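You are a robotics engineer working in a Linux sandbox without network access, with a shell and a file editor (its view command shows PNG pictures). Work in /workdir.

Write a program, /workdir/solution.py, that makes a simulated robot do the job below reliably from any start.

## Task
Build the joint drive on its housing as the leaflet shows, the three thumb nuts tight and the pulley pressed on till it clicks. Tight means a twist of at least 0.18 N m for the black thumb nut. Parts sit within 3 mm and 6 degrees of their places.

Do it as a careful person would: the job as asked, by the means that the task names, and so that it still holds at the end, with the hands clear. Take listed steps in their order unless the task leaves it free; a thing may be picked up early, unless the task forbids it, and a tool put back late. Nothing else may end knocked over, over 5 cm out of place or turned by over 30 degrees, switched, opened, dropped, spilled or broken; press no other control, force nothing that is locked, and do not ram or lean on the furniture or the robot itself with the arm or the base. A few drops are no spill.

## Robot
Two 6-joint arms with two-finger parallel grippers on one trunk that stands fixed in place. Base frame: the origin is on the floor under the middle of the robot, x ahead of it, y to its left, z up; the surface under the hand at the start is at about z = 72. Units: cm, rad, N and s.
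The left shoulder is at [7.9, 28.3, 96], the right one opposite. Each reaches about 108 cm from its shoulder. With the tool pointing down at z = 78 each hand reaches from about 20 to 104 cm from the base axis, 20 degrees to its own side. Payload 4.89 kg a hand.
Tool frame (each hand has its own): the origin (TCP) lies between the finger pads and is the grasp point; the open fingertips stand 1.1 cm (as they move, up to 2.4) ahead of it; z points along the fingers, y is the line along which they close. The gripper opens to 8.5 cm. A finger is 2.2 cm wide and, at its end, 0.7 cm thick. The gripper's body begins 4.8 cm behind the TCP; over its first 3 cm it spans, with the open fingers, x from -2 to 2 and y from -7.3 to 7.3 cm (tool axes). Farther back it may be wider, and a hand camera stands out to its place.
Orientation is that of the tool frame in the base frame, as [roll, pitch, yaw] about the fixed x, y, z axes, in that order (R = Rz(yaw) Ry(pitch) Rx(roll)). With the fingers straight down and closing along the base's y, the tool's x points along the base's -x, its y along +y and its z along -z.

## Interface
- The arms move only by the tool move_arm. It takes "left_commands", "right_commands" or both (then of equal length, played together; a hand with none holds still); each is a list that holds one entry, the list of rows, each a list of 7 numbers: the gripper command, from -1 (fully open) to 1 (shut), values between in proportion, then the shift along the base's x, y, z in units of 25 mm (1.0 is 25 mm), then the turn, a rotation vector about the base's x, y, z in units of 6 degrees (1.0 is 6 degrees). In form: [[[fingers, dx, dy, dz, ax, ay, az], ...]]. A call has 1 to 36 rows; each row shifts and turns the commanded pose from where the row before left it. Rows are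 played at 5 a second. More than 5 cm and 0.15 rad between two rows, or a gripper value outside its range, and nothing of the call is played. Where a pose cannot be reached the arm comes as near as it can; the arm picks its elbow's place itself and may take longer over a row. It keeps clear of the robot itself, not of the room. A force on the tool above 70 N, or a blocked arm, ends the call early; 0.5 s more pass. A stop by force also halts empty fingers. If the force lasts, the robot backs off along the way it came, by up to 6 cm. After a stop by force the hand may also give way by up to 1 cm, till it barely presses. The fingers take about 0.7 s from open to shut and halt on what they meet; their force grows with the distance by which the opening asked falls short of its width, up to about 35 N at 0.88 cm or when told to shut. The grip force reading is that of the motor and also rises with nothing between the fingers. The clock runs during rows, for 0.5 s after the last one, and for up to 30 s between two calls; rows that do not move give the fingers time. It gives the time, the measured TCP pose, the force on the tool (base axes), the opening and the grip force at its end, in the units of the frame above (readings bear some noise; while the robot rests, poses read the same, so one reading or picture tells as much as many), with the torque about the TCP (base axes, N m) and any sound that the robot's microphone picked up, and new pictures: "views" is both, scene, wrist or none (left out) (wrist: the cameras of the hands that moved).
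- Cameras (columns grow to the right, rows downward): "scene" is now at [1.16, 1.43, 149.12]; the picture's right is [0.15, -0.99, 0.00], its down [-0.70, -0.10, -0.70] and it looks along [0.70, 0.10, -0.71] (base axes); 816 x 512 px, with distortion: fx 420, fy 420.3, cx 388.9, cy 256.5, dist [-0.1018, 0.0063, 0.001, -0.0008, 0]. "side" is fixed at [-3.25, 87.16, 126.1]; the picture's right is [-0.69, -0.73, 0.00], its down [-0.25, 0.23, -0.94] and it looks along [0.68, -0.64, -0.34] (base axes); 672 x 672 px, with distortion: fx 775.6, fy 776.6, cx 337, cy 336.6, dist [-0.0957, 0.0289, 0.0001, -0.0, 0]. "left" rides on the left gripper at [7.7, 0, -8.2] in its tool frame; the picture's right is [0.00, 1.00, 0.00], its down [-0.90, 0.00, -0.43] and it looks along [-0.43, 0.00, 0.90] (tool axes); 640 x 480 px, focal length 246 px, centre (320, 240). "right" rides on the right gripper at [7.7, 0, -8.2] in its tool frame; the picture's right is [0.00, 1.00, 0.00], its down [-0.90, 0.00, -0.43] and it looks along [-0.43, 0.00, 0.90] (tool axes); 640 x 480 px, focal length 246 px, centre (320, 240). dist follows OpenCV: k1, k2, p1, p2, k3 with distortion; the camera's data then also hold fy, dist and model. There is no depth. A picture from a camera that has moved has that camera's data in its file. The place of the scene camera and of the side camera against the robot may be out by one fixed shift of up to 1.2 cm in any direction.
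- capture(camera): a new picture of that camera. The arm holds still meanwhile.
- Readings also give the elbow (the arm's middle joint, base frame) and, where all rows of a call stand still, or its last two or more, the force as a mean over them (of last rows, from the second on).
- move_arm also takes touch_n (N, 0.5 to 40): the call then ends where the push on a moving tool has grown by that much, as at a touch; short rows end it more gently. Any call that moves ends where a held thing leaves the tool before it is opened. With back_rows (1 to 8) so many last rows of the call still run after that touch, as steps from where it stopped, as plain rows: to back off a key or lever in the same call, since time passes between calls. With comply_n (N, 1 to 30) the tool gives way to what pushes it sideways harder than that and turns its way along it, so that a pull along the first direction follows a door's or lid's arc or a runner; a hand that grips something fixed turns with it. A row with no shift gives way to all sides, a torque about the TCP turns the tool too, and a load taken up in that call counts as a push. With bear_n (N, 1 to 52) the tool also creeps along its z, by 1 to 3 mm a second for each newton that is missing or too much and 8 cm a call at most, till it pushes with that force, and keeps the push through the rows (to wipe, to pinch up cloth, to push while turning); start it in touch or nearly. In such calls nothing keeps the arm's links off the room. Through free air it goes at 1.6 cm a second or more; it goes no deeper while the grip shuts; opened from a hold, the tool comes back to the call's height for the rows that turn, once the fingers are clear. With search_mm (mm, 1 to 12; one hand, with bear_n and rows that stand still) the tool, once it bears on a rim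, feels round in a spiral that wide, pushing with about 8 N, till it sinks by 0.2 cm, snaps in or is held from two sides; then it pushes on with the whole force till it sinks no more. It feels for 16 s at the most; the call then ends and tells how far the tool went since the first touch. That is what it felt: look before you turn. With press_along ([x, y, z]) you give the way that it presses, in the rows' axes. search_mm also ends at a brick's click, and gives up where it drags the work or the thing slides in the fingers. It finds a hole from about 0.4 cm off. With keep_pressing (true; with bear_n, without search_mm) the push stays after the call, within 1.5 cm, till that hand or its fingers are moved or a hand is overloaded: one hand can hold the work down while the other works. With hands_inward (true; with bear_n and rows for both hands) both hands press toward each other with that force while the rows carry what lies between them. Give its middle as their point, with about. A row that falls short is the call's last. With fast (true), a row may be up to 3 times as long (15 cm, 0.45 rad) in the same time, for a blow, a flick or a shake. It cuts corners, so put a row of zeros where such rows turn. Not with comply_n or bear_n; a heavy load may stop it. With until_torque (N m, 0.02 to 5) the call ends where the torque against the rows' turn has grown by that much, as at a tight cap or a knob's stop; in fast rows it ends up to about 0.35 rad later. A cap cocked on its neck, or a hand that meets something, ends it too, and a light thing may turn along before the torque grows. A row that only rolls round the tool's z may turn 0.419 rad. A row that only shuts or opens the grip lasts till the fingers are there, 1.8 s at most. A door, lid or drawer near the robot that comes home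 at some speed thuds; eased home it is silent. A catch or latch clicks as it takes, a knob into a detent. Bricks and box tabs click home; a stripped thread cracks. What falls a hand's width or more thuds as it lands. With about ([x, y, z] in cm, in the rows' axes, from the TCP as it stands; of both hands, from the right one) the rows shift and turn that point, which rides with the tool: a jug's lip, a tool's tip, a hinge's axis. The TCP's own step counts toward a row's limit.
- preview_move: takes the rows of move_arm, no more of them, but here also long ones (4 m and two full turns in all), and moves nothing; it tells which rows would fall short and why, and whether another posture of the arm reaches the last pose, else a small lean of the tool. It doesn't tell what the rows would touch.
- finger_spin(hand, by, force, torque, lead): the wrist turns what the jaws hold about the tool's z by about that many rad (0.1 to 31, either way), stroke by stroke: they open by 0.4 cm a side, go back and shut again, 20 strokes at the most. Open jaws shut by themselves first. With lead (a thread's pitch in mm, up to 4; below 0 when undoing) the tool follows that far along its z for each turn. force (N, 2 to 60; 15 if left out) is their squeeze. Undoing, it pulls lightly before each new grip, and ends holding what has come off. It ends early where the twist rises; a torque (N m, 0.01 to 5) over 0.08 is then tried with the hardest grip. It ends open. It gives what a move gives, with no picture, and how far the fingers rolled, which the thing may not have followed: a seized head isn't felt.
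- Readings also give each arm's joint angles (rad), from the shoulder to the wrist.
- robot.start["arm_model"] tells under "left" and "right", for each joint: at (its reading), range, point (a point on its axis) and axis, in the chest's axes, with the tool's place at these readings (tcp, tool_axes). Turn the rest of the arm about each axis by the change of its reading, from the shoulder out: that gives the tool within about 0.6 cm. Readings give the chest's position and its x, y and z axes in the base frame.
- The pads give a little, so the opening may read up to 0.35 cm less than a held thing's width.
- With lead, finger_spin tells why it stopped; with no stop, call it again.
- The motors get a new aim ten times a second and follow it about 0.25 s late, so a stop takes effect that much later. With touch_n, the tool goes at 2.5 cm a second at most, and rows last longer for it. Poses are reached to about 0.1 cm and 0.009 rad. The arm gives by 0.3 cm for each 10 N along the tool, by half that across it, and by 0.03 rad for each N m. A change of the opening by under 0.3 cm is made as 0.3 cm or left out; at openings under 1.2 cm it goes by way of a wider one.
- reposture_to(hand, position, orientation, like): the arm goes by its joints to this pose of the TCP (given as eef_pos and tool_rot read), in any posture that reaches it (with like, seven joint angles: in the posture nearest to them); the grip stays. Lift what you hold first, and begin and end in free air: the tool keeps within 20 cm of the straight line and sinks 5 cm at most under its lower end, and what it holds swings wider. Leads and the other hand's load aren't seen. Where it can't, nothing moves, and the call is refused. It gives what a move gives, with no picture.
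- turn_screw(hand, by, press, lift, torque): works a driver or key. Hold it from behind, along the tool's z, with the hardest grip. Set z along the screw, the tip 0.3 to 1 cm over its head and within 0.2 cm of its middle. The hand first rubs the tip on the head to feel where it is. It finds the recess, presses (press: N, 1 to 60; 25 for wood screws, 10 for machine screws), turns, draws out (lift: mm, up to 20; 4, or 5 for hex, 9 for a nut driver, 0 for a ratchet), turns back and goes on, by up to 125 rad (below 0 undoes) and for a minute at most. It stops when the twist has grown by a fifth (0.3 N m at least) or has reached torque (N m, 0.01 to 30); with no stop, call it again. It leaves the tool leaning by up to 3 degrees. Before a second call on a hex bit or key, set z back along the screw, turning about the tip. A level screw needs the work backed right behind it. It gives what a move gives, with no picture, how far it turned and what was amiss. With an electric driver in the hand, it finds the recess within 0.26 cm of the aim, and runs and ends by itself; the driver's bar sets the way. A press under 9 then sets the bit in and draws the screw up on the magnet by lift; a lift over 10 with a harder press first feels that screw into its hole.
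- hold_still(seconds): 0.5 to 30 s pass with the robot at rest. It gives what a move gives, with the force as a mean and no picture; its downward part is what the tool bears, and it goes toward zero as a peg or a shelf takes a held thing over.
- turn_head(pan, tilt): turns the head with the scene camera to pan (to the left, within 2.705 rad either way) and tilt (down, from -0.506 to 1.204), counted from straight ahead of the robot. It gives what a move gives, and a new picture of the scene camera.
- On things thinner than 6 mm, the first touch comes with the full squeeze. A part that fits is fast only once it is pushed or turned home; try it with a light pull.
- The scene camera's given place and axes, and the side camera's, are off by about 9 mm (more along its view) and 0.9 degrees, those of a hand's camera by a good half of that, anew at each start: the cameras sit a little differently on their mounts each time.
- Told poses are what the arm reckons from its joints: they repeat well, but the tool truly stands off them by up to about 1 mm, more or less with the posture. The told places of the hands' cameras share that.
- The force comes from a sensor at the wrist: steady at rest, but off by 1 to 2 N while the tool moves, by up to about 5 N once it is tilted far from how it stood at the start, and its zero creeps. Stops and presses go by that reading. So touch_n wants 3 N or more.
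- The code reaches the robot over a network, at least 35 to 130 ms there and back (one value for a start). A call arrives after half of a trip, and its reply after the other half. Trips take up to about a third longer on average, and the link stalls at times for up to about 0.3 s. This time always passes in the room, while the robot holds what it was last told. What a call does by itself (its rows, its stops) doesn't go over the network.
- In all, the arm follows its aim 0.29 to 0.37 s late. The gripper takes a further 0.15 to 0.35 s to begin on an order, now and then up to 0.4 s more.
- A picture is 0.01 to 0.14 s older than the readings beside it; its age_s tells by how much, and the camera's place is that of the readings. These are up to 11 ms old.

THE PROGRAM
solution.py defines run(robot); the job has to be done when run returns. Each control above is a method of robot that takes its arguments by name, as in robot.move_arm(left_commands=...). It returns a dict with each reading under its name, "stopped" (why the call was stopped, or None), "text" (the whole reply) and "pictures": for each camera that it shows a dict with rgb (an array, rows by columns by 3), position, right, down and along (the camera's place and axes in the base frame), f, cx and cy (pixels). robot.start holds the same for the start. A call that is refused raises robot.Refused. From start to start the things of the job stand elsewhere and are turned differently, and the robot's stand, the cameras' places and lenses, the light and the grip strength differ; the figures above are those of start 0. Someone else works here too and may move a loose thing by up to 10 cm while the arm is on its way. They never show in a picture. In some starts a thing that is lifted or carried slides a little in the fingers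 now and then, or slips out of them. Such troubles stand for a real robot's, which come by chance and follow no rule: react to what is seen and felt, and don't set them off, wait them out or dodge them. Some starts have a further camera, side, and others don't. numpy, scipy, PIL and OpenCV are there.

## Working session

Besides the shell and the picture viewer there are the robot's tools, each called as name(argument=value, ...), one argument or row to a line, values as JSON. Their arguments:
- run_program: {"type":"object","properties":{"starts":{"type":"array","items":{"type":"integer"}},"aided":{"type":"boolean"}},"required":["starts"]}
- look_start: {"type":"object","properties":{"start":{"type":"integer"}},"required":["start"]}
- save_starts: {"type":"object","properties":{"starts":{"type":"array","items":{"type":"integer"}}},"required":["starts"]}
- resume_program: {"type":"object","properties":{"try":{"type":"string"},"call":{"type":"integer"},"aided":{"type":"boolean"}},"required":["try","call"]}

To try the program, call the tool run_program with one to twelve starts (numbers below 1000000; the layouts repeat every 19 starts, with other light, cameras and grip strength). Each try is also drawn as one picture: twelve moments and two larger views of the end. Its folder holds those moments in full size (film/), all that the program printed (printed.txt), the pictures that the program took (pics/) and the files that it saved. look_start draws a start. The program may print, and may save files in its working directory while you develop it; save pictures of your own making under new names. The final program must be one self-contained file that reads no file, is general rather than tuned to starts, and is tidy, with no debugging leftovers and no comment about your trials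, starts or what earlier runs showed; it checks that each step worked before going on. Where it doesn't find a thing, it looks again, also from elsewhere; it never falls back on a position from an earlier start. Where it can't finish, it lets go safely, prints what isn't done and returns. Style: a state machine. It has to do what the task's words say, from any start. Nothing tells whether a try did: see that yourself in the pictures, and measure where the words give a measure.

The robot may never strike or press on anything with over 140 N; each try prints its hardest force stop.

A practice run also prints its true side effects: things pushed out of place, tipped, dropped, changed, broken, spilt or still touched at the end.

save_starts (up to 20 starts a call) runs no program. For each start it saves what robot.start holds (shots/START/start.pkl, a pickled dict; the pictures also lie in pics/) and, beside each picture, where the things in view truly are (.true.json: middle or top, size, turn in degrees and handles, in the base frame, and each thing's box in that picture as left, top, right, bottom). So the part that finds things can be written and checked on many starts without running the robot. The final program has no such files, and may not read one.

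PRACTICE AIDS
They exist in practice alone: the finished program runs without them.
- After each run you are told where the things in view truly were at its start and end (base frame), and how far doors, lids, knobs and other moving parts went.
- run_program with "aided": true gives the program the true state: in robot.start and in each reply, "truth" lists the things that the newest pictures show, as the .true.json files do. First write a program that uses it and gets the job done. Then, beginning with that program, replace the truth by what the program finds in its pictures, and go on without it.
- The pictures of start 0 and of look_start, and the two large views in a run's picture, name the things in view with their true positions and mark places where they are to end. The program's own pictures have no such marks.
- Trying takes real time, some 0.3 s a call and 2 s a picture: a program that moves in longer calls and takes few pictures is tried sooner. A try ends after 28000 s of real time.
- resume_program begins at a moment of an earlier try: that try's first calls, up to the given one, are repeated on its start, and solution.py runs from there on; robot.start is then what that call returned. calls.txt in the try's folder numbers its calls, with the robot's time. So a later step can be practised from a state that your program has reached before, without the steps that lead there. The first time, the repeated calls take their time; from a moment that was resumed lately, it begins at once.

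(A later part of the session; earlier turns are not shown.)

```bash
cd /workdir; for d in runs/020_start11 runs/020_start13; do ls -l --time-style=full-iso $d/*.vw | awk '{print substr($7,1,8), $9}' | sed 's/runs.*\///' | awk 'NR%7==1' | tr '\n' ';'; echo; ls -l --time-style=full-iso $d/log.txt $d/film.png | awk '{print $7,$9}'; done; n=$(grep -n "== spin" runs/020_start13/log.txt | tail -1 | cut -d: -f1); sed -n "$((n+17)),$((n+42))p" runs/020_start13/log.txt | cut -c1-230; tail -4 runs/020_start13/log.txt | cut -c1-250; nproc; uptime
```

```text
04:31:28 0002_survey_none.vw;04:31:49 0017_survey_none.vw;04:32:24 0032_calibrate_none.vw;04:33:14 0056_pick_bearing.vw;04:34:33 0077_survey_pin.vw;04:35:05 0094_align_pin.vw;04:35:50 0119_pick_pin.vw;04:36:30 0141_look_pin.vw;04:37:17 0165_release_pin.vw;04:38:00 0186_align_disc.vw;04:39:08 0212_pick_cover.vw;04:40:23 0237_pick_nut.vw;04:52:42 0316_release_nut.vw;05:25:29 0488_tighten_nut.vw;05:25:51 0505_survey_nut.vw;05:26:20 0521_survey_nut.vw;05:26:47 0536_survey_nut.vw;05:27:19 0552_survey_nut.vw;05:27:42 0567_survey_nut.vw;05:28:16 0584_survey_nut.vw;05:28:43 0600_survey_nut.vw;05:29:13 0616_survey_nut.vw;05:29:47 0632_tighten_nut.vw;05:30:15 0647_survey_nut.vw;05:30:49 0664_survey_nut.vw;
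00:00:00.000000000 runs/020_start11/film.png
05:31:20.438691161 runs/020_start11/log.txt
04:31:28 0002_survey_none.vw;04:31:48 0017_survey_none.vw;04:32:23 0032_calibrate_none.vw;04:33:17 0057_pick_bearing.vw;04:34:10 0080_look_pin.vw;04:34:51 0104_release_pin.vw;04:35:25 0125_align_pin.vw;04:36:41 0153_pick_pin.vw;04:37:30 0176_look_flange.vw;04:38:20 0196_survey_cover.vw;04:39:01 0214_pick_cover.vw;04:43:32 0262_look_nut.vw;04:47:44 0314_pick_nut.vw;04:48:49 0350_look_nut.vw;04:49:37 0384_pick_nut.vw;04:50:28 0420_look_nut.vw;04:51:22 0454_pick_nut.vw;04:52:31 0490_look_nut.vw;04:53:33 0524_pick_nut.vw;04:54:32 0560_look_nut.vw;04:55:19 0594_pick_nut.vw;04:56:16 0630_look_nut.vw;04:57:07 0664_pick_nut.vw;04:58:00 0700_look_nut.vw;04:58:58 0734_pick_nut.vw;04:59:57 0770_look_nut.vw;05:00:54 0804_pick_nut.vw;05:01:54 0840_look_nut.vw;05:03:01 0874_pick_nut.vw;05:04:10 0910_look_nut.vw;05:05:11 0944_pick_nut.vw;05:06:07 0980_look_nut.vw;09:24:51 10010_look_nut.vw;09:26:20 10044_pick_nut.vw;09:27:20 10074_pick_nut.vw;05:06:57 1010_look_nut.vw;09:29:37 10140_look_nut.vw;09:30:38 10170_look_nut.vw;09:31:47 10204_pick_nut.vw;09:32:46 10234_pick_nut.vw;09:33:35 10264_pick_nut.vw;09:34:29 10300_look_nut.vw;09:35:14 10330_look_nut.vw;09:36:10 10360_look_nut.vw;09:36:57 10394_pick_nut.vw;09:37:37 10424_pick_nut.vw;09:38:20 10454_pick_nut.vw;09:39:11 10490_look_nut.vw;09:39:51 10520_look_nut.vw;09:40:30 10550_look_nut.vw;09:41:19 10584_pick_nut.vw;09:42:05 10614_pick_nut.vw;05:08:29 1064_pick_nut.vw;09:43:45 10680_look_nut.vw;09:44:51 10710_look_nut.vw;09:45:55 10744_pick_nut.vw;09:46:55 10774_pick_nut.vw;05:08:54 1080_look_nut.vw;09:48:58 10840_look_nut.vw;09:49:54 10870_look_nut.vw;09:50:59 10904_pick_nut.vw;09:51:50 10934_pick_nut.vw;09:52:41 10964_pick_nut.vw;09:53:35 11000_look_nut.vw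;09:54:29 11030_look_nut.vw;09:55:24 11060_look_nut.vw;09:56:19 11094_pick_nut.vw;09:57:17 11124_pick_nut.vw;09:58:11 11154_pick_nut.vw;09:59:12 11190_look_nut.vw;09:59:58 11220_look_nut.vw;10:00:44 11250_look_nut.vw;10:01:32 11284_pick_nut.vw;10:02:31 11314_pick_nut.vw;05:10:29 1134_pick_nut.vw;10:04:12 11380_look_nut.vw;10:05:11 11410_look_nut.vw;10:06:07 11444_pick_nut.vw;10:06:58 11474_pick_nut.vw;05:10:57 1150_look_nut.vw;10:09:06 11540_look_nut.vw;10:10:00 11570_look_nut.vw;10:10:59 11604_pick_nut.vw;10:11:51 11634_pick_nut.vw;10:12:42 11664_pick_nut.vw;10:13:42 11700_look_nut.vw;10:14:30 11730_look_nut.vw;10:15:12 11760_look_nut.vw;10:16:18 11794_pick_nut.vw;10:17:10 11824_pick_nut.vw;10:17:59 11854_pick_nut.vw;10:19:02 11890_look_nut.vw;10:19:56 11920_look_nut.vw;10:20:48 11950_look_nut.vw;10:21:45 11984_pick_nut.vw;10:22:46 12014_pick_nut.vw;05:12:22 1204_pick_nut.vw;10:25:11 12080_look_nut.vw;10:26:23 12110_look_nut.vw;10:27:56 12144_pick_nut.vw;10:30:07 12174_pick_nut.vw;05:12:50 1220_look_nut.vw;10:34:38 12240_look_nut.vw;10:36:40 12270_look_nut.vw;10:38:54 12304_pick_nut.vw;10:40:42 12334_pick_nut.vw;10:42:24 12364_pick_nut.vw;10:44:48 12400_look_nut.vw;10:45:58 12430_look_nut.vw;10:46:42 12460_look_nut.vw;10:47:46 12494_pick_nut.vw;10:48:43 12524_pick_nut.vw;10:49:38 12554_pick_nut.vw;10:50:47 12590_look_nut.vw;10:51:42 12620_look_nut.vw;10:52:38 12650_look_nut.vw;10:53:39 12684_pick_nut.vw;10:54:30 12714_pick_nut.vw;05:14:29 1274_pick_nut.vw;10:56:25 12780_look_nut.vw;10:57:14 12810_look_nut.vw;10:58:07 12844_pick_nut.vw;10:58:58 12874_pick_nut.vw;05:14:58 1290_look_nut.vw;11:01:00 12940_look_nut.vw;11:01:59 12970_look_nut.vw;11:03:07 13004_pick_nut.vw;11:04:03 13034_pick_nut.vw;11:05:03 13064_pick_nut.vw;11:06:13 13100_look_nut.vw;11:07:10 13130_look_nut.vw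;11:08:09 13160_look_nut.vw;11:09:14 13194_pick_nut.vw;11:10:07 13224_pick_nut.vw;11:11:00 13254_pick_nut.vw;11:11:55 13290_look_nut.vw;11:12:44 13320_look_nut.vw;11:13:31 13350_look_nut.vw;11:14:36 13384_pick_nut.vw;11:15:31 13414_pick_nut.vw;05:16:26 1344_pick_nut.vw;11:17:34 13480_look_nut.vw;11:18:23 13510_look_nut.vw;11:19:27 13544_pick_nut.vw;11:20:17 13574_pick_nut.vw;05:16:52 1360_look_nut.vw;11:22:17 13640_look_nut.vw;11:23:11 13670_look_nut.vw;11:24:09 13704_pick_nut.vw;11:25:00 13734_pick_nut.vw;11:25:52 13764_pick_nut.vw;11:26:53 13800_look_nut.vw;11:27:47 13830_look_nut.vw;11:28:41 13860_look_nut.vw;11:29:36 13894_pick_nut.vw;11:30:26 13924_pick_nut.vw;11:31:18 13954_pick_nut.vw;11:32:25 13990_look_nut.vw;11:33:17 14020_look_nut.vw;11:34:08 14050_look_nut.vw;11:35:09 14084_pick_nut.vw;11:36:00 14114_pick_nut.vw;05:18:19 1414_pick_nut.vw;11:37:56 14180_look_nut.vw;11:38:45 14210_look_nut.vw;11:39:46 14244_pick_nut.vw;11:40:46 14274_pick_nut.vw;05:18:45 1430_look_nut.vw;11:42:49 14340_look_nut.vw;11:43:44 14370_look_nut.vw;11:44:44 14404_pick_nut.vw;11:45:40 14434_pick_nut.vw;11:46:35 14464_pick_nut.vw;11:47:40 14500_look_nut.vw;11:48:36 14530_look_nut.vw;11:49:33 14560_look_nut.vw;11:50:34 14594_pick_nut.vw;11:51:33 14624_pick_nut.vw;11:52:33 14654_pick_nut.vw;11:53:40 14690_look_nut.vw;11:54:30 14720_look_nut.vw;11:55:20 14750_look_nut.vw;11:56:16 14784_pick_nut.vw;11:57:01 14814_pick_nut.vw;05:20:12 1484_pick_nut.vw;11:58:49 14880_look_nut.vw;11:59:39 14910_look_nut.vw;12:00:32 14944_pick_nut.vw;12:01:25 14974_pick_nut.vw;05:20:36 1500_look_nut.vw;12:03:16 15040_look_nut.vw;12:04:04 15070_look_nut.vw;12:05:00 15104_pick_nut.vw;12:05:53 15134_pick_nut.vw;12:06:50 15164_pick_nut.vw;12:08:03 15200_look_nut.vw;12:09:01 15230_look_nut.vw;12:09:49 15260_look_nut.vw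;12:10:53 15294_pick_nut.vw;12:11:54 15324_pick_nut.vw;12:12:57 15354_pick_nut.vw;12:14:11 15390_look_nut.vw;12:15:15 15420_look_nut.vw;12:16:17 15450_look_nut.vw;12:17:33 15484_pick_nut.vw;05:22:27 1570_look_nut.vw;05:23:31 1604_pick_nut.vw;05:24:24 1640_look_nut.vw;05:25:05 1674_pick_nut.vw;05:25:49 1710_look_nut.vw;05:26:44 1744_pick_nut.vw;05:27:42 1780_look_nut.vw;05:28:33 1814_pick_nut.vw;05:29:31 1850_look_nut.vw;05:30:31 1884_pick_nut.vw;05:31:41 1920_look_nut.vw;05:32:29 1954_pick_nut.vw;05:33:28 1990_look_nut.vw;05:34:23 2024_pick_nut.vw;05:35:24 2060_look_nut.vw;05:36:35 2094_pick_nut.vw;05:37:50 2130_look_nut.vw;05:39:02 2164_pick_nut.vw;05:40:09 2200_look_nut.vw;05:40:58 2234_pick_nut.vw;05:42:08 2270_look_nut.vw;05:43:12 2304_pick_nut.vw;05:44:10 2340_look_nut.vw;05:45:10 2374_pick_nut.vw;05:46:11 2410_look_nut.vw;05:47:12 2444_pick_nut.vw;05:48:12 2480_look_nut.vw;05:49:14 2514_pick_nut.vw;05:50:18 2550_look_nut.vw;05:51:13 2584_pick_nut.vw;05:52:13 2620_look_nut.vw;05:53:13 2654_pick_nut.vw;05:54:16 2690_look_nut.vw;05:55:17 2724_pick_nut.vw;05:56:20 2760_look_nut.vw;05:57:18 2794_pick_nut.vw;05:58:16 2830_look_nut.vw;05:59:05 2864_pick_nut.vw;06:00:02 2900_look_nut.vw;06:00:55 2934_pick_nut.vw;06:01:51 2970_look_nut.vw;06:02:39 3004_pick_nut.vw;06:03:27 3040_look_nut.vw;06:04:21 3074_pick_nut.vw;06:05:11 3110_look_nut.vw;06:06:03 3144_pick_nut.vw;06:07:10 3180_look_nut.vw;06:08:08 3214_pick_nut.vw;06:09:11 3250_look_nut.vw;06:10:10 3284_pick_nut.vw;06:11:10 3320_look_nut.vw;06:12:06 3354_pick_nut.vw;06:13:12 3390_look_nut.vw;06:14:03 3424_pick_nut.vw;06:15:07 3460_look_nut.vw;06:16:13 3494_pick_nut.vw;06:17:27 3530_look_nut.vw;06:18:41 3564_pick_nut.vw;06:19:46 3600_look_nut.vw;06:20:27 3634_pick_nut.vw;06:21:23 3670_look_nut.vw;06:22:30 3704_pick_nut.vw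;06:23:36 3740_look_nut.vw;06:24:43 3774_pick_nut.vw;06:25:53 3810_look_nut.vw;06:26:49 3844_pick_nut.vw;06:27:44 3880_look_nut.vw;06:28:29 3914_pick_nut.vw;06:29:21 3950_look_nut.vw;06:30:19 3984_pick_nut.vw;06:31:22 4020_look_nut.vw;06:32:13 4054_pick_nut.vw;06:33:02 4090_look_nut.vw;06:33:52 4124_pick_nut.vw;06:34:41 4160_look_nut.vw;06:35:26 4194_pick_nut.vw;06:36:13 4230_look_nut.vw;06:37:01 4264_pick_nut.vw;06:37:54 4300_look_nut.vw;06:38:45 4334_pick_nut.vw;06:39:37 4370_look_nut.vw;06:40:28 4404_pick_nut.vw;06:41:28 4440_look_nut.vw;06:42:20 4474_pick_nut.vw;06:43:15 4510_look_nut.vw;06:44:01 4544_pick_nut.vw;06:44:57 4580_look_nut.vw;06:45:50 4614_pick_nut.vw;06:46:50 4650_look_nut.vw;06:47:44 4684_pick_nut.vw;06:48:53 4720_look_nut.vw;06:50:07 4754_pick_nut.vw;06:51:16 4790_look_nut.vw;06:52:19 4824_pick_nut.vw;06:53:39 4860_look_nut.vw;06:54:56 4894_pick_nut.vw;06:56:12 4930_look_nut.vw;06:57:07 4964_pick_nut.vw;06:58:02 5000_look_nut.vw;06:58:51 5034_pick_nut.vw;06:59:40 5070_look_nut.vw;07:00:35 5104_pick_nut.vw;07:01:39 5140_look_nut.vw;07:02:48 5174_pick_nut.vw;07:03:54 5210_look_nut.vw;07:04:47 5244_pick_nut.vw;07:05:53 5280_look_nut.vw;07:06:46 5314_pick_nut.vw;07:07:42 5350_look_nut.vw;07:08:42 5384_pick_nut.vw;07:09:51 5420_look_nut.vw;07:10:55 5454_pick_nut.vw;07:12:02 5490_look_nut.vw;07:13:00 5524_pick_nut.vw;07:14:02 5560_look_nut.vw;07:14:55 5594_pick_nut.vw;07:15:57 5630_look_nut.vw;07:16:56 5664_pick_nut.vw;07:17:57 5700_look_nut.vw;07:18:51 5734_pick_nut.vw;07:19:47 5770_look_nut.vw;07:20:45 5804_pick_nut.vw;07:21:46 5840_look_nut.vw;07:22:43 5874_pick_nut.vw;07:23:45 5910_look_nut.vw;07:24:36 5944_pick_nut.vw;07:25:23 5980_look_nut.vw;07:26:10 6014_pick_nut.vw;07:27:04 6050_look_nut.vw;07:27:50 6084_pick_nut.vw;07:28:42 6120_look_nut.vw;07:29:31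 6154_pick_nut.vw;07:30:19 6190_look_nut.vw;07:31:15 6224_pick_nut.vw;07:32:08 6260_look_nut.vw;07:33:01 6294_pick_nut.vw;07:33:57 6330_look_nut.vw;07:34:51 6364_pick_nut.vw;07:35:47 6400_look_nut.vw;07:36:39 6434_pick_nut.vw;07:37:29 6470_look_nut.vw;07:38:23 6504_pick_nut.vw;07:39:08 6540_look_nut.vw;07:39:55 6574_pick_nut.vw;07:40:40 6610_look_nut.vw;07:41:34 6644_pick_nut.vw;07:42:29 6680_look_nut.vw;07:43:19 6714_pick_nut.vw;07:44:08 6750_look_nut.vw;07:44:56 6784_pick_nut.vw;07:45:43 6820_look_nut.vw;07:46:35 6854_pick_nut.vw;07:47:24 6890_look_nut.vw;07:48:14 6924_pick_nut.vw;07:49:10 6960_look_nut.vw;07:50:02 6994_pick_nut.vw;07:50:51 7030_look_nut.vw;07:51:44 7064_pick_nut.vw;07:52:35 7100_look_nut.vw;07:53:18 7134_pick_nut.vw;07:54:03 7170_look_nut.vw;07:54:45 7204_pick_nut.vw;07:55:31 7240_look_nut.vw;07:56:14 7274_pick_nut.vw;07:57:07 7310_look_nut.vw;07:57:59 7344_pick_nut.vw;07:58:46 7380_look_nut.vw;07:59:34 7414_pick_nut.vw;08:00:24 7450_look_nut.vw;08:01:15 7484_pick_nut.vw;08:02:14 7520_look_nut.vw;08:03:13 7554_pick_nut.vw;08:04:26 7590_look_nut.vw;08:05:41 7624_pick_nut.vw;08:06:39 7660_look_nut.vw;08:07:39 7694_pick_nut.vw;08:09:00 7730_look_nut.vw;08:10:17 7764_pick_nut.vw;08:11:31 7800_look_nut.vw;08:12:38 7834_pick_nut.vw;08:13:46 7870_look_nut.vw;08:14:59 7904_pick_nut.vw;08:16:20 7940_look_nut.vw;08:17:28 7974_pick_nut.vw;08:18:51 8010_look_nut.vw;08:20:06 8044_pick_nut.vw;08:21:25 8080_look_nut.vw;08:22:33 8114_pick_nut.vw;08:23:47 8150_look_nut.vw;08:24:55 8184_pick_nut.vw;08:26:12 8220_look_nut.vw;08:27:19 8254_pick_nut.vw;08:28:27 8290_look_nut.vw;08:29:38 8324_pick_nut.vw;08:30:51 8360_look_nut.vw;08:31:55 8394_pick_nut.vw;08:33:05 8430_look_nut.vw;08:34:17 8464_pick_nut.vw;08:35:28 8500_look_nut.vw;08:36:38 8534_pick_nut.vw;08:37:54 8570_look_nut.vw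;08:38:50 8604_pick_nut.vw;08:39:55 8640_look_nut.vw;08:40:48 8674_pick_nut.vw;08:41:41 8710_look_nut.vw;08:42:32 8744_pick_nut.vw;08:43:27 8780_look_nut.vw;08:44:19 8814_pick_nut.vw;08:45:18 8850_look_nut.vw;08:46:35 8884_pick_nut.vw;08:47:58 8920_look_nut.vw;08:49:23 8954_pick_nut.vw;08:50:46 8990_look_nut.vw;08:51:58 9024_pick_nut.vw;08:53:16 9060_look_nut.vw;08:54:29 9094_pick_nut.vw;08:55:49 9130_look_nut.vw;08:57:08 9164_pick_nut.vw;08:58:33 9200_look_nut.vw;09:00:06 9234_pick_nut.vw;09:01:52 9270_look_nut.vw;09:03:12 9304_pick_nut.vw;09:04:15 9340_look_nut.vw;09:05:18 9374_pick_nut.vw;09:06:12 9410_look_nut.vw;09:06:56 9444_pick_nut.vw;09:07:51 9480_look_nut.vw;09:08:37 9514_pick_nut.vw;09:09:43 9550_look_nut.vw;09:10:43 9584_pick_nut.vw;09:11:57 9620_look_nut.vw;09:12:52 9654_pick_nut.vw;09:13:56 9690_look_nut.vw;09:15:09 9724_pick_nut.vw;09:16:23 9760_look_nut.vw;09:17:13 9794_pick_nut.vw;09:18:21 9830_look_nut.vw;09:19:21 9864_pick_nut.vw;09:20:26 9900_look_nut.vw;09:21:44 9934_pick_nut.vw;09:23:07 9970_look_nut.vw;
00:00:00.000000000 runs/020_start13/film.png
12:18:02.878408065 runs/020_start13/log.txt
  #287 t549.0 r n15 {'until_torque': 0.1} [75.82, 13.13, 83.63] yaw -136.9 F [1.8, 5.0, 1.9] T 0.02 w 2.41 
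  #288 t550.9 r n1  [75.8, 13.15, 83.61] yaw -137.3 F [0.3, -0.5, -0.1] T -0.01 w 3.43 
  #289 t554.3 r n14  [75.87, 12.96, 83.54] yaw 178.4 F [-0.1, -0.5, 0.1] T 0.0 w 3.43 
  #290 t555.6 r n1  [75.84, 13.09, 83.53] yaw 178.4 F [0.3, 2.8, -0.4] T 0.0 w 2.41 
  #291 t559.6 r n15 {'until_torque': 0.1} [75.83, 13.1, 83.48] yaw -136.9 F [1.5, 4.9, 1.1] T 0.03 w 2.41 
  #292 t561.7 r n1  [75.8, 13.13, 83.48] yaw -137.2 F [-0.1, -0.2, 0.1] T 0.0 w 3.4 
  #293 t565.2 r n14  [75.84, 12.95, 83.4] yaw 178.6 F [0.0, -0.4, -0.2] T 0.01 w 3.4 
  #294 t566.4 r n1  [75.8, 13.05, 83.41] yaw 178.6 F [0.1, 2.5, 0.1] T 0.01 w 2.41 
  #295 t568.7 r n6 {'until_torque': 0.1} [75.72, 13.06, 83.37] yaw 44.4 F [-2.8, 2.2, 2.1] T 0.02 w 2.41 
== release (after call 295) nut
  #296 t570.4 r n1  [75.72, 13.06, 83.37] yaw 44.2 F [0.0, -0.4, -0.3] T 0.0 w 3.2 
  #297 t572.0 r n5  [75.85, 12.96, 87.84] yaw 44.2 F [0.1, -0.4, -0.4] T -0.01 w 3.2 
    0298_release_nut.vw tool-eef [-0.02  0.01 -0.01] aim-eef [-0.04  0.05  0.09]
    > housing 0 77.29 7.62 72.01 y-105.1 0.93
    > sits nut [0] 0.01 0.00 0.00 y-0.0 0.95
PRINT nut mounted
== choose (after call 298) nut
== look (after call 298) nut
  #299 t577.0 r n15  [79.53, -27.96, 79.18] yaw 0.6 F [-0.2, -0.7, 0.7] T 0.02 w 8.53 
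    0300_look_nut.vw tool-eef [-0.05 -0.01  0.  ] aim-eef [0.02 0.04 0.07]
    > top nut [ 71.85 -27.99] 71.87 -28.00 72.04 y30.8 0.99
== pick (after call 300) nut
  #301 t579.2 r n6  [71.86, -28.06, 77.54] yaw 8.5 F [0.1, -0.2, 0.2] T 0.01 w 4.25 
  #302 t580.9 r n5 {'touch_n': 6} [71.9, -28.05, 75.17] yaw 8.5 F [0.2, -0.4, 0.5] T 0.01 w 4.25 
  #303 t582.1 r n1  [71.9, -28.04, 75.17] yaw 8.5 F [0.3, -0.7, 0.6] T 0.01 w 2.41 
    0304_pick_nut.vw tool-eef [-0.01  0.02 -0.02] aim-eef [-0.02  0.02  0.09]
    15494_pick_nut.vw tool-eef [ 0.01  0.02 -0.03] aim-eef [-0.   -0.01  0.  ]
    > held nut [-0.01  0.    3.29] -0.04 -0.02 3.29 y157.0 0.90
== set_down (after call 15494) nut
  #15495 t23018.6 r n4  [66.46, -22.52, 76.58] yaw -0.5 F [0.0, 0.8, -1.7] T -0.06 w 2.41 
2
 12:33:02 up 11:21,  0 users,  load average: 0.24, 0.09, 0.03
```

```bash
cd /workdir; ls; wc -l src/*.py devrun.py; nproc; df -h /workdir | tail -1
```

```text
__pycache__
build.sh
devlib.py
devrun.py
drive.py
drive_old.py
exp1.py
my
pics
runs
shots
solution.py
src
start0
   18 src/00_head.py
  103 src/10_geometry.py
  178 src/20_shapes.py
  184 src/30_vision.py
  266 src/35_bench.py
  130 src/40_arm.py
  254 src/50_plan.py
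  473 src/60_job.py
   65 devrun.py
 1671 total
2
/dev/vda        252G  5.2G   76G   7% /
```

```bash
cd /workdir; cat src/60_job.py
```

```text
# ---------------------------------------------------------------- the job

SURVEY_SPOTS = ((66, 33), (66, 11), (86, 11), (86, 33))
SURVEY_SHIFTS = ((0, 0, 0), (-5, 5, -3), (2, -6, -3), (-3, 9, 2))
CALIBRATION_TURNS = ((0, 0, 1), (1.3, 0, 1), (-1.3, 0, 1), (0, 0.7, 2))
TRIAL_TWISTS = {"cam": (6, -6, 12, -12, 18, -18), "disc": (4, -4), "flange": (4, -4), "cover": (1.5, -1.5)}
SEATED_WITHIN = {"nut": 0.13, "pulley": 0.45}
FLAT = TAU / 8
FREE_SPIN = 5.2 * TAU
SNUG, TIGHT, TIGHT_ENOUGH = 0.1, 0.4, 0.28
MOST_SETBACKS = 10


class Job:
    """The assembly as a state machine. Each state is a method that returns the next state."""

    def __init__(self, robot):
        self.robot = robot
        self.arms = [Arm(robot, "left"), Arm(robot, "right")]
        self.bench = Bench()
        self.planner = Planner(self.bench, self.arms)
        self.arm = None
        self.views = []
        self.calibrated = False
        self.surveys = 0
        self.setbacks = 0
        self.doubted_neighbours = False
        self.thing = None
        self.plan = None
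        self.in_hand = None
        self.seat = None
        self.misses = 0
        self.tightened = 0

    def run(self):
        state = self.survey
        while state:
            try:
                state = state()
            except self.robot.Refused as refusal:
                for arm in self.arms:
                    arm.aim = arm.pose
                state = None if state == self.give_up else self.setback(f"a call was refused: {refusal}", self.recover)

    def setback(self, reason, state):
        """Notes what went wrong and goes on with a state, unless too much has gone wrong in this step."""
        print(f"setback: {reason}")
        self.setbacks += 1
        return state if self.setbacks <= MOST_SETBACKS else self.give_up

    def steps_left(self):
        """The kinds of the parts still to mount, in the leaflet's order."""
        return [kind for kind, count in COUNTS.items() for _ in range(count)][len(self.bench.built):]

    # ------------------------------------------------------------ moves

    def travel(self, arm, goal, opening=None, floor=5.5):
        """Takes a hand, with what it holds, over the things on the bench to a stance. Tells whether it got there."""
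        balls = [gripper_balls(arm.opening), gripper_balls(opening or arm.opening)]
        holding = self.in_hand is not None and arm is self.arm
        if holding:
            balls.append(load_balls(SHAPES[self.thing.shape.kind], self.in_hand))
        columns = columns_of(self.bench.things(self.thing if holding else None))
        route = self.planner.route(arm, goal, np.concatenate(balls), columns, floor)
        if arm.move(*route, opening=opening, step=4.7, rest=1) == "out of reach":
            arm.move(goal, rest=1)
        return np.linalg.norm(arm.pose[:3, 3] - goal[:3]) < 0.5

    def park(self, arm):
        if np.linalg.norm(arm.stance[:3] - arm.parking[:3]) > 1:
            self.travel(arm, arm.parking, floor=13)

    def use(self, arm):
        """Makes an arm the working one and gets the other out of its way."""
        for other in self.arms:
            if other is not arm:
                self.park(other)
        self.arm = arm

    def let_go(self, arm, rise):
        arm.set_fingers(max(arm.opening, 0.5) + RELEASE)
        arm.move(raised(arm.stance, rise), step=1.2, rest=1)
        self.in_hand = None

    def holds(self):
        return abs(self.arm.opening - GRIPS[self.thing.shape.name].width + 0.1) < 0.4

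    def measure_hold(self, view, rough):
        """The held part's pose in the hand by a view, starting from a rough pose in the base frame."""
        fit = refine([view], self.thing.shape, rough, (0.3, 0.3, 0.02, 0, 0, 0.15), spans=(4, 2, 1.5))
        DEBUG.append(("held " + self.thing.shape.name, (inv(view.tool) @ rough)[:3, 3], inv(view.tool) @ fit.pose, fit.score))
        return Fit(inv(view.tool) @ fit.pose, fit.score)

    def lower(self, stance, start):
        """Feels down to a stance from some height above it. Tells how far above it the hand has come to rest."""
        self.arm.move(raised(stance, start), step=1.5, rest=1)
        self.arm.move(raised(stance, -0.35), step=0.2, touch_n=5)
        return self.arm.pose[2, 3] - stance[2]

    def stroke(self, arm, yaw, torque, pace=0.39):
        """Screws the held nut down till the tool has a yaw. Tells whether the twist rose before that."""
        start = arm.unwound(arm.stance)
        angles = np.linspace(0, start[3] - yaw, 1 + math.ceil((start[3] - yaw) / pace))[1:]
        poses = [tool_frame(start - [0, 0, NUT_PITCH * angle / TAU, angle, 0]) for angle in angles]
        return bool(poses) and bool(arm.play(poses, {"until_torque": torque}))

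    def regrip(self, arm, most_yaw):
        """Opens round a nut, turns back by as many of its flats as a yaw allows and shuts again."""
        arm.set_fingers(GRIPS["nut"].width + 1)
        start = arm.unwound(arm.stance)
        back = FLAT * math.floor((most_yaw - start[3]) / FLAT + 0.02)
        if back > 0:
            arm.play([tool_frame(start + [0, 0, 0, angle, 0])
                      for angle in np.linspace(0, back, 1 + math.ceil(back / 0.4))[1:]], {})
        arm.set_fingers(0)

    # ------------------------------------------------------------ states: finding things

    def survey(self):
        """Looks over the whole bench with both hand cameras, from other places each time."""
        dx, dy, dz = SURVEY_SHIFTS[self.surveys % len(SURVEY_SHIFTS)]
        self.surveys += 1
        self.views = []
        for arm in sorted(self.arms, key=lambda arm: arm is not self.arm):
            if self.arm:
                self.use(arm)
            for x, y in SURVEY_SPOTS:
                self.travel(arm, np.array([x + dx, arm.side * (y + dy), self.bench.level + 26 + dz, 0, 0]), WIDE_OPEN, 13)
                self.views.append((arm, arm.look()))
            self.arm = arm
        return self.recognise if self.calibrated else self.calibrate

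    def calibrate(self):
        """Learns how each camera sits on its mount, and the bench's height, from views of the housing."""
        bench = self.bench
        bench.housing = bench.spot_housing([view for _, view in self.views])
        if bench.housing is None:
            return self.setback("the housing wasn't found", self.survey)
        levels = []
        for arm in sorted(self.arms, key=lambda arm: arm is not self.arm):
            self.use(arm)
            out = bench.housing[:2, 3] - arm.base[:2]
            middle = arm.base[:2] + out * min(1, 89 / np.linalg.norm(out))
            heading = arm.posture(np.r_[middle, bench.level + 14, 0, 0])[0]
            views, fits = [], []
            for turn, lean, back in CALIBRATION_TURNS:
                stance = np.r_[middle - polar(back, heading + turn), bench.level + 14, heading + turn, lean]
                self.travel(arm, stance, WIDE_OPEN, 10)
                views.append(arm.look())
                fits.append(fit_uncalibrated(views[-1], fits[0].pose if fits else bench.housing, not fits))
            arm.correction, pose, error = calibrate(views, [fit.pose for fit in fits])
            DEBUG.append(("calibration", np.array([fit.score for fit in fits]), pose, error))
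            if min(fit.score for fit in fits) < 0.4 or error > 0.4:
                arm.correction = np.eye(4)
                return self.setback("the views of the housing don't agree", self.survey)
            bench.housing = pose
            levels.append(pose[2, 3])
        bench.level = np.mean(levels)
        self.calibrated = True
        return self.recognise

    def recognise(self):
        for arm, view in self.views:
            view.correct(arm.correction)
        self.bench.recognise([view for _, view in self.views])
        missing = [kind for kind in ("housing", *COUNTS) if self.bench.missing(kind)]
        if missing and (missing[0] == "housing" or self.setbacks < 2):
            return self.setback(f"not found: {', '.join(missing)}", self.survey)
        return self.choose

    def choose(self):
        """Picks the next step, and the part and the arm for it."""
        bench, steps = self.bench, self.steps_left()
        if "nut" not in steps and self.tightened < COUNTS["nut"]:
            return self.tighten
        if not steps:
            return self.finish
        if not bench.built and not self.planner.workable(bench.housing[:2, 3]):
            things = [Thing(SHAPES["housing"], bench.housing)]
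        else:
            things = [thing for thing in bench.loose if thing.shape.kind == steps[0]]
        hand = self.arm.stance[:2] if self.arm else bench.housing[:2, 3]
        side = self.arm.side if self.arm else 0
        for thing in sorted(things, key=lambda thing: np.linalg.norm(thing.pose[:2, 3] - hand) - side * thing.pose[1, 3]):
            self.thing, self.plan = thing, self.planner.transfer(thing, self.arm)
            if self.plan:
                return self.look
        return self.setback(f"no {steps[0]} was found that can be taken", self.survey)

    def look(self):
        """Looks at the chosen thing from near, and at what stands round it."""
        bench, arm, name = self.bench, self.plan.arm, self.thing.shape.name
        self.use(arm)
        viewpoint = self.planner.viewpoint(arm, self.thing)
        if not viewpoint or not self.travel(arm, viewpoint.stance, WIDE_OPEN):
            return self.setback(f"no view of the {name}", self.survey)
        view = arm.look()
        fit = bench.locate(self.thing, [view])
        DEBUG.append(("top " + name, self.thing.pose[:2, 3], fit.pose, fit.score))
        if fit.score < 0.5:
            return self.setback(f"the {name} isn't where it was", self.survey)
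        old, self.thing = self.thing, Thing(self.thing.shape, fit.pose)
        bench.replace(old, self.thing)
        near = [thing for thing in bench.loose if 0 < np.linalg.norm(thing.pose[:2, 3] - fit.pose[:2, 3]) < 16]
        if not self.doubted_neighbours and not all(bench.still_there(view, thing) for thing in near):
            self.doubted_neighbours = True
            return self.setback(f"something near the {name} has moved", self.survey)
        self.plan = self.planner.transfer(self.thing, arm)
        if not self.plan:
            return self.setback(f"the {name} can't be taken", self.survey)
        return self.pick if self.plan.arm is arm else self.look

    # ------------------------------------------------------------ states: moving parts

    def pick(self):
        arm, grasp, shape = self.arm, self.plan.grasp, self.thing.shape
        above = shape.height - GRIPS[shape.name].height + 1.2
        if not self.travel(arm, raised(grasp.stance, above), grasp.opening):
            return self.setback(f"the hand didn't get to the {shape.name}", self.recover)
        arm.move(grasp.stance, step=0.5, touch_n=6)
        if arm.pose[2, 3] > grasp.stance[2] + 0.25:
            arm.move(raised(arm.stance, above), step=1.2)
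            return self.setback(f"the fingers met something at the {shape.name}", self.survey)
        arm.set_fingers(0)
        if not self.holds():
            self.let_go(arm, above)
            return self.setback(f"the {shape.name} isn't between the fingers", self.survey)
        view = arm.look()
        rough = inv(view.tool) @ self.thing.pose
        rough[1, 3] = 0
        fit = self.measure_hold(view, view.tool @ rough)
        hold = fit.pose if fit.score > 0.5 else rough
        self.in_hand = hold @ inv(self.thing.pose) @ tool_frame(grasp.stance) @ grasp.in_hand
        self.misses = 0
        return self.carry if self.plan.direct else self.set_down

    def set_down(self):
        """Stands the held thing on a free spot that both arms reach."""
        arm, shape = self.arm, SHAPES[self.thing.shape.kind]
        staging = self.planner.staging(arm, self.thing, self.in_hand)
        if not staging:
            self.let_go(arm, 3)
            return self.setback(f"no free spot for the {shape.name}", self.survey)
        arrived = self.travel(arm, raised(staging.stance, 1.2), floor=1.5)
        if not self.holds():
            return self.setback(f"the {shape.name} slipped out of the fingers", self.recover)
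        if arrived:
            arm.move(raised(staging.stance, -0.6), step=0.2, touch_n=5)
        self.let_go(arm, shape.height - GRIPS[shape.name].height + 1.5)
        self.bench.replace(self.thing, Thing(shape, staging.target))
        return self.choose if arrived else self.setback(f"the {shape.name} didn't get to its spot", self.survey)

    def carry(self):
        """Brings the held part over a free seat."""
        arm, shape = self.arm, self.thing.shape
        options = self.planner.seatings(self.thing, self.in_hand)
        placing = best_of(self.planner.for_arm(arm, options, arm.unwound(arm.stance)[3]))
        if not placing:
            return self.setback(f"this hand can't seat the {shape.name}", self.set_down)
        self.seat = placing.target
        top = max(thing.pose[2, 3] + thing.shape.height for thing in self.bench.mounted() + self.bench.things()[-1:])
        above = max(3.3, top + 0.9 - self.bench.level - self.seat[2, 3])
        arrived = self.travel(arm, raised(placing.stance, above), floor=3)
        if not self.holds():
            return self.setback(f"the {shape.name} slipped out of the fingers", self.recover)
        return self.align if arrived else self.setback(f"the {shape.name} didn't get to its seat", self.set_down)

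    def align(self):
        """Sees in one picture where the housing stands and how the part sits in the hand."""
        arm, bench, shape = self.arm, self.bench, self.thing.shape
        view = arm.look()
        fit = self.measure_hold(view, view.tool @ self.in_hand)
        change = inv(self.in_hand) @ fit.pose
        if fit.score < 0.45 or np.linalg.norm(change[:3, 3]) > 0.15:
            return self.setback(f"the {shape.name} has slid in the fingers", self.set_down)
        self.in_hand = self.in_hand @ upright(*change[:3, 3] / 2, yaw_of(change) / 2)
        before = bench.housing
        if not bench.follow_housing([view], [Thing(shape, view.tool @ self.in_hand)]):
            return self.setback("the housing isn't where it was", self.set_down)
        return self.carry if np.linalg.norm(bench.housing[:2, 3] - before[:2, 3]) > 1.0 else self.insert

    def insert(self):
        """Lowers the part into its seat by touch; where it meets a rim, it tries small twists and then feels round."""
        arm, kind = self.arm, self.thing.shape.kind
        limit, start = SEATED_WITHIN.get(kind, 0.17), 2.0
        for twist in (0, *TRIAL_TWISTS.get(kind, ())):
            seat = (upright(0, 0, 0, math.radians(twist)) @ self.seat if kind == "cam"
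                    else self.seat @ upright(0, 0, 0, math.radians(twist)))
            height = self.lower(stance_for(self.bench.housing @ seat, self.in_hand), start)
            DEBUG.append(("insert " + kind, np.array([twist]), seat, height))
            if height < limit or not self.holds():
                break
            start = height + 0.35
            arm.move(raised(arm.stance, 0.35))
        if height >= limit and self.holds():
            stance = stance_for(self.bench.housing @ self.seat, self.in_hand)
            self.lower(stance, start)
            arm.move(rest=3, bear_n=10, search_mm=3)
            height = arm.pose[2, 3] - stance[2]
            DEBUG.append(("search " + kind, np.array([0]), seat, height))
        if not self.holds():
            return self.setback(f"the {kind} slipped out of the fingers", self.recover)
        if height < limit:
            return {"nut": self.spin, "pulley": self.press}.get(kind, self.release)
        arm.move(raised(arm.stance, 2.5), step=0.8)
        self.misses += 1
        return self.setback(f"the {kind} didn't go in", self.carry if self.misses < 2 else self.set_down)

    def spin(self):
        """Runs the nut down its stud, short of its seat, where the housing would turn along."""
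        arm, turned = self.arm, 0.0
        heading = arm.posture(arm.stance)[0]
        while True:
            yaw = arm.unwound(arm.stance)[3]
            goal = max(heading - WRIST_RANGE, yaw - (FREE_SPIN - turned))
            snug = self.stroke(arm, goal, SNUG)
            turned += yaw - arm.unwound(arm.stance)[3]
            if snug or turned > FREE_SPIN - FLAT or not self.holds():
                break
            self.regrip(arm, heading + WRIST_RANGE)
        yaw = arm.stance[3] + TAU / 16 - yaw_of(self.bench.housing)
        self.seat = upright(*self.seat[:2, 3], NUT_SEAT + 0.08, yaw)
        return self.release

    def press(self):
        """Pushes the pulley home on the flange's tip."""
        arm, home = self.arm, stance_for(self.bench.housing @ self.seat, self.in_hand)[2]
        for force in (28, 36, 44):
            arm.move(rest=10, bear_n=force)
            DEBUG.append(("press", np.array([force]), self.seat, arm.pose[2, 3] - home))
            if "snap" in arm.reading["text"] or "click" in arm.reading["text"]:
                return self.release
        if arm.pose[2, 3] < home + 0.08:
            return self.release
        return self.setback("the pulley didn't click", self.press)

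    def release(self):
        """Lets go of the seated part and sees that it has stayed."""
        arm, bench, shape = self.arm, self.bench, self.thing.shape
        self.let_go(arm, 4.5)
        bench.replace(self.thing, None)
        bench.built.append((shape, self.seat))
        if not self.sits(len(bench.built) - 1, arm.look()) and not self.sits(len(bench.built) - 1, self.overview()):
            bench.built.pop()
            return self.setback(f"the {shape.name} isn't on its seat", self.survey)
        print(f"{shape.name} mounted")
        self.setbacks, self.doubted_neighbours = 0, False
        return self.choose

    def sits(self, index, view):
        """Whether a view shows a mounted part on its seat."""
        bench = self.bench
        bench.follow_housing([view])
        mounted = bench.mounted()
        shape, pose = mounted.pop(index)
        others = mounted + [Thing(SHAPES["housing"], bench.housing)]
        if shape.kind == "nut":
            pose = sweep(view, shape, pose, 0, others, shape.symmetry)
        fit = refine([view], shape, pose, (0.2, 0.2, 0, 0, 0, 0.1), others, spans=(4, 2, 1.5))
        DEBUG.append(("sits " + shape.name, np.array([0]), inv(pose) @ fit.pose, fit.score))
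        return fit.score > 0.4 and np.linalg.norm(fit.pose[:2, 3] - pose[:2, 3]) < 0.3

    def overview(self):
        """A view of the drive from above."""
        arm, bench = self.arm, self.bench
        for ahead in (7, 4, 0, -4):
            heading = arm.posture(np.r_[bench.housing[:3, 3], 0, 0])[0]
            stance = np.r_[bench.housing[:2, 3] + polar(ahead, heading), bench.level + 17, heading, 0]
            if arm.reaches(stance):
                break
        self.travel(arm, stance, WIDE_OPEN)
        return arm.look()

    def tighten(self):
        """Turns the next nut tight while the other hand holds the drive down."""
        bench = self.bench
        index = [k for k, (shape, _) in enumerate(bench.built) if shape.kind == "nut"][self.tightened]
        bracing = self.planner.bracing(bench.mounted()[index])
        if not bracing:
            return self.setback("the drive can't be held while the nut is turned", self.survey)
        arm, holder = bracing.worker, bracing.holder
        self.use(arm)
        self.travel(arm, raised(grasp_stance(bench.mounted()[index], bracing.most_yaw - FLAT / 2), 4.5), 3.8)
        view = arm.look()
        before = bench.housing
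        bench.follow_housing([view])
        if np.linalg.norm(bench.housing[:2, 3] - before[:2, 3]) > 0.7:
            return self.setback("the housing has shifted", self.tighten)
        shape, pose = bench.mounted()[index]
        fit = refine([view], shape, sweep(view, shape, pose, 0, period=shape.symmetry), (0.1, 0.1, 0.05, 0, 0, 0.2))
        DEBUG.append(("tighten nut", np.array([0]), inv(pose) @ fit.pose, fit.score))
        if fit.score < 0.4:
            return self.setback("the nut wasn't seen on its stud", self.survey)
        yaw = bracing.most_yaw - (bracing.most_yaw - yaw_of(fit.pose) - TAU / 16) % FLAT
        stance = grasp_stance(Thing(shape, pose), yaw)
        arm.move(raised(stance, 2), rest=1)
        arm.move(stance, step=0.5, touch_n=6)
        idle = arm.read("ft_torque")[2]
        arm.set_fingers(0)
        self.thing = Thing(shape, pose)
        twist = 0.0
        rest = bracing.stance + np.r_[(bench.housing - before)[:2, 3], 0, 0, 0]
        if self.holds() and self.hold_down(holder, rest):
            for _ in range(20):
                snug = self.stroke(arm, bracing.least_yaw, SNUG)
                self.regrip(arm, bracing.most_yaw)
                if snug:
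                    self.stroke(arm, arm.unwound(arm.stance)[3] - 1.05, TIGHT, pace=0.03)
                    twist = abs(arm.read("ft_torque")[2] - idle)
                    if twist > TIGHT_ENOUGH:
                        break
                    self.regrip(arm, bracing.most_yaw)
        arm.set_fingers(GRIPS["nut"].width + 1.2)
        self.withdraw(holder)
        arm.move(raised(arm.stance, 4.5), step=1.2)
        if twist <= TIGHT_ENOUGH:
            return self.setback("the nut didn't get tight", self.tighten)
        print(f"nut tightened to {twist:.2f} N m")
        bench.built[index] = shape, upright(*bench.built[index][1][:2, 3], NUT_SEAT)
        self.tightened += 1
        self.setbacks = 0
        return self.choose

    def hold_down(self, holder, stance):
        """Brings shut fingers in from the side and presses them on a nut's top. Tells whether they found it."""
        if not self.travel(holder, stance + np.r_[polar(-10, stance[3]), 5, 0, 0], 0.0, 12):
            return False
        holder.move(raised(stance, 1.5), step=2, rest=1)
        holder.move(raised(stance, -0.6), step=0.2, touch_n=4)
        DEBUG.append(("hold", np.array([0]), holder.pose, holder.pose[2, 3] - stance[2]))
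        if abs(holder.pose[2, 3] - stance[2]) > 0.45:
            return False
        holder.move(rest=4, bear_n=18, press_along=[0, 0, -1], keep_pressing=True)
        return True

    def withdraw(self, holder):
        if np.linalg.norm(holder.stance[:3] - holder.parking[:3]) > 1:
            holder.move(raised(holder.stance, 2), holder.stance + np.r_[polar(-10, holder.stance[3]), 5, 0, 0], step=2)
            self.park(holder)

    # ------------------------------------------------------------ states: ending

    def recover(self):
        """Gets the hand clear after a part was lost, and looks for it."""
        if self.in_hand is not None and self.holds():
            return self.set_down
        self.in_hand = None
        self.arm.move(raised(self.arm.stance, 4), step=1.5)
        return self.survey

    def finish(self):
        """Sees that the parts on top are still in place, and takes the hands away."""
        view = self.overview()
        amiss = [shape.name for k, (shape, _) in enumerate(self.bench.built)
                 if shape.kind in ("cover", "nut", "pulley") and not self.sits(k, view)]
        self.park(self.arm)
        print(f"not seen in place at the end: {', '.join(amiss)}" if amiss else "the joint drive is built")

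    def give_up(self):
        if self.in_hand is not None and self.holds():
            self.set_down()
        for arm in self.arms:
            if np.linalg.norm(arm.stance[:3] - arm.parking[:3]) > 1:
                self.let_go(arm, 4)
                self.park(arm)
        print(f"not done: mounting {', '.join(self.steps_left()) or 'nothing'}; "
              f"tightening {COUNTS['nut'] - self.tightened} nuts")


def run(robot):
    Job(robot).run()
```

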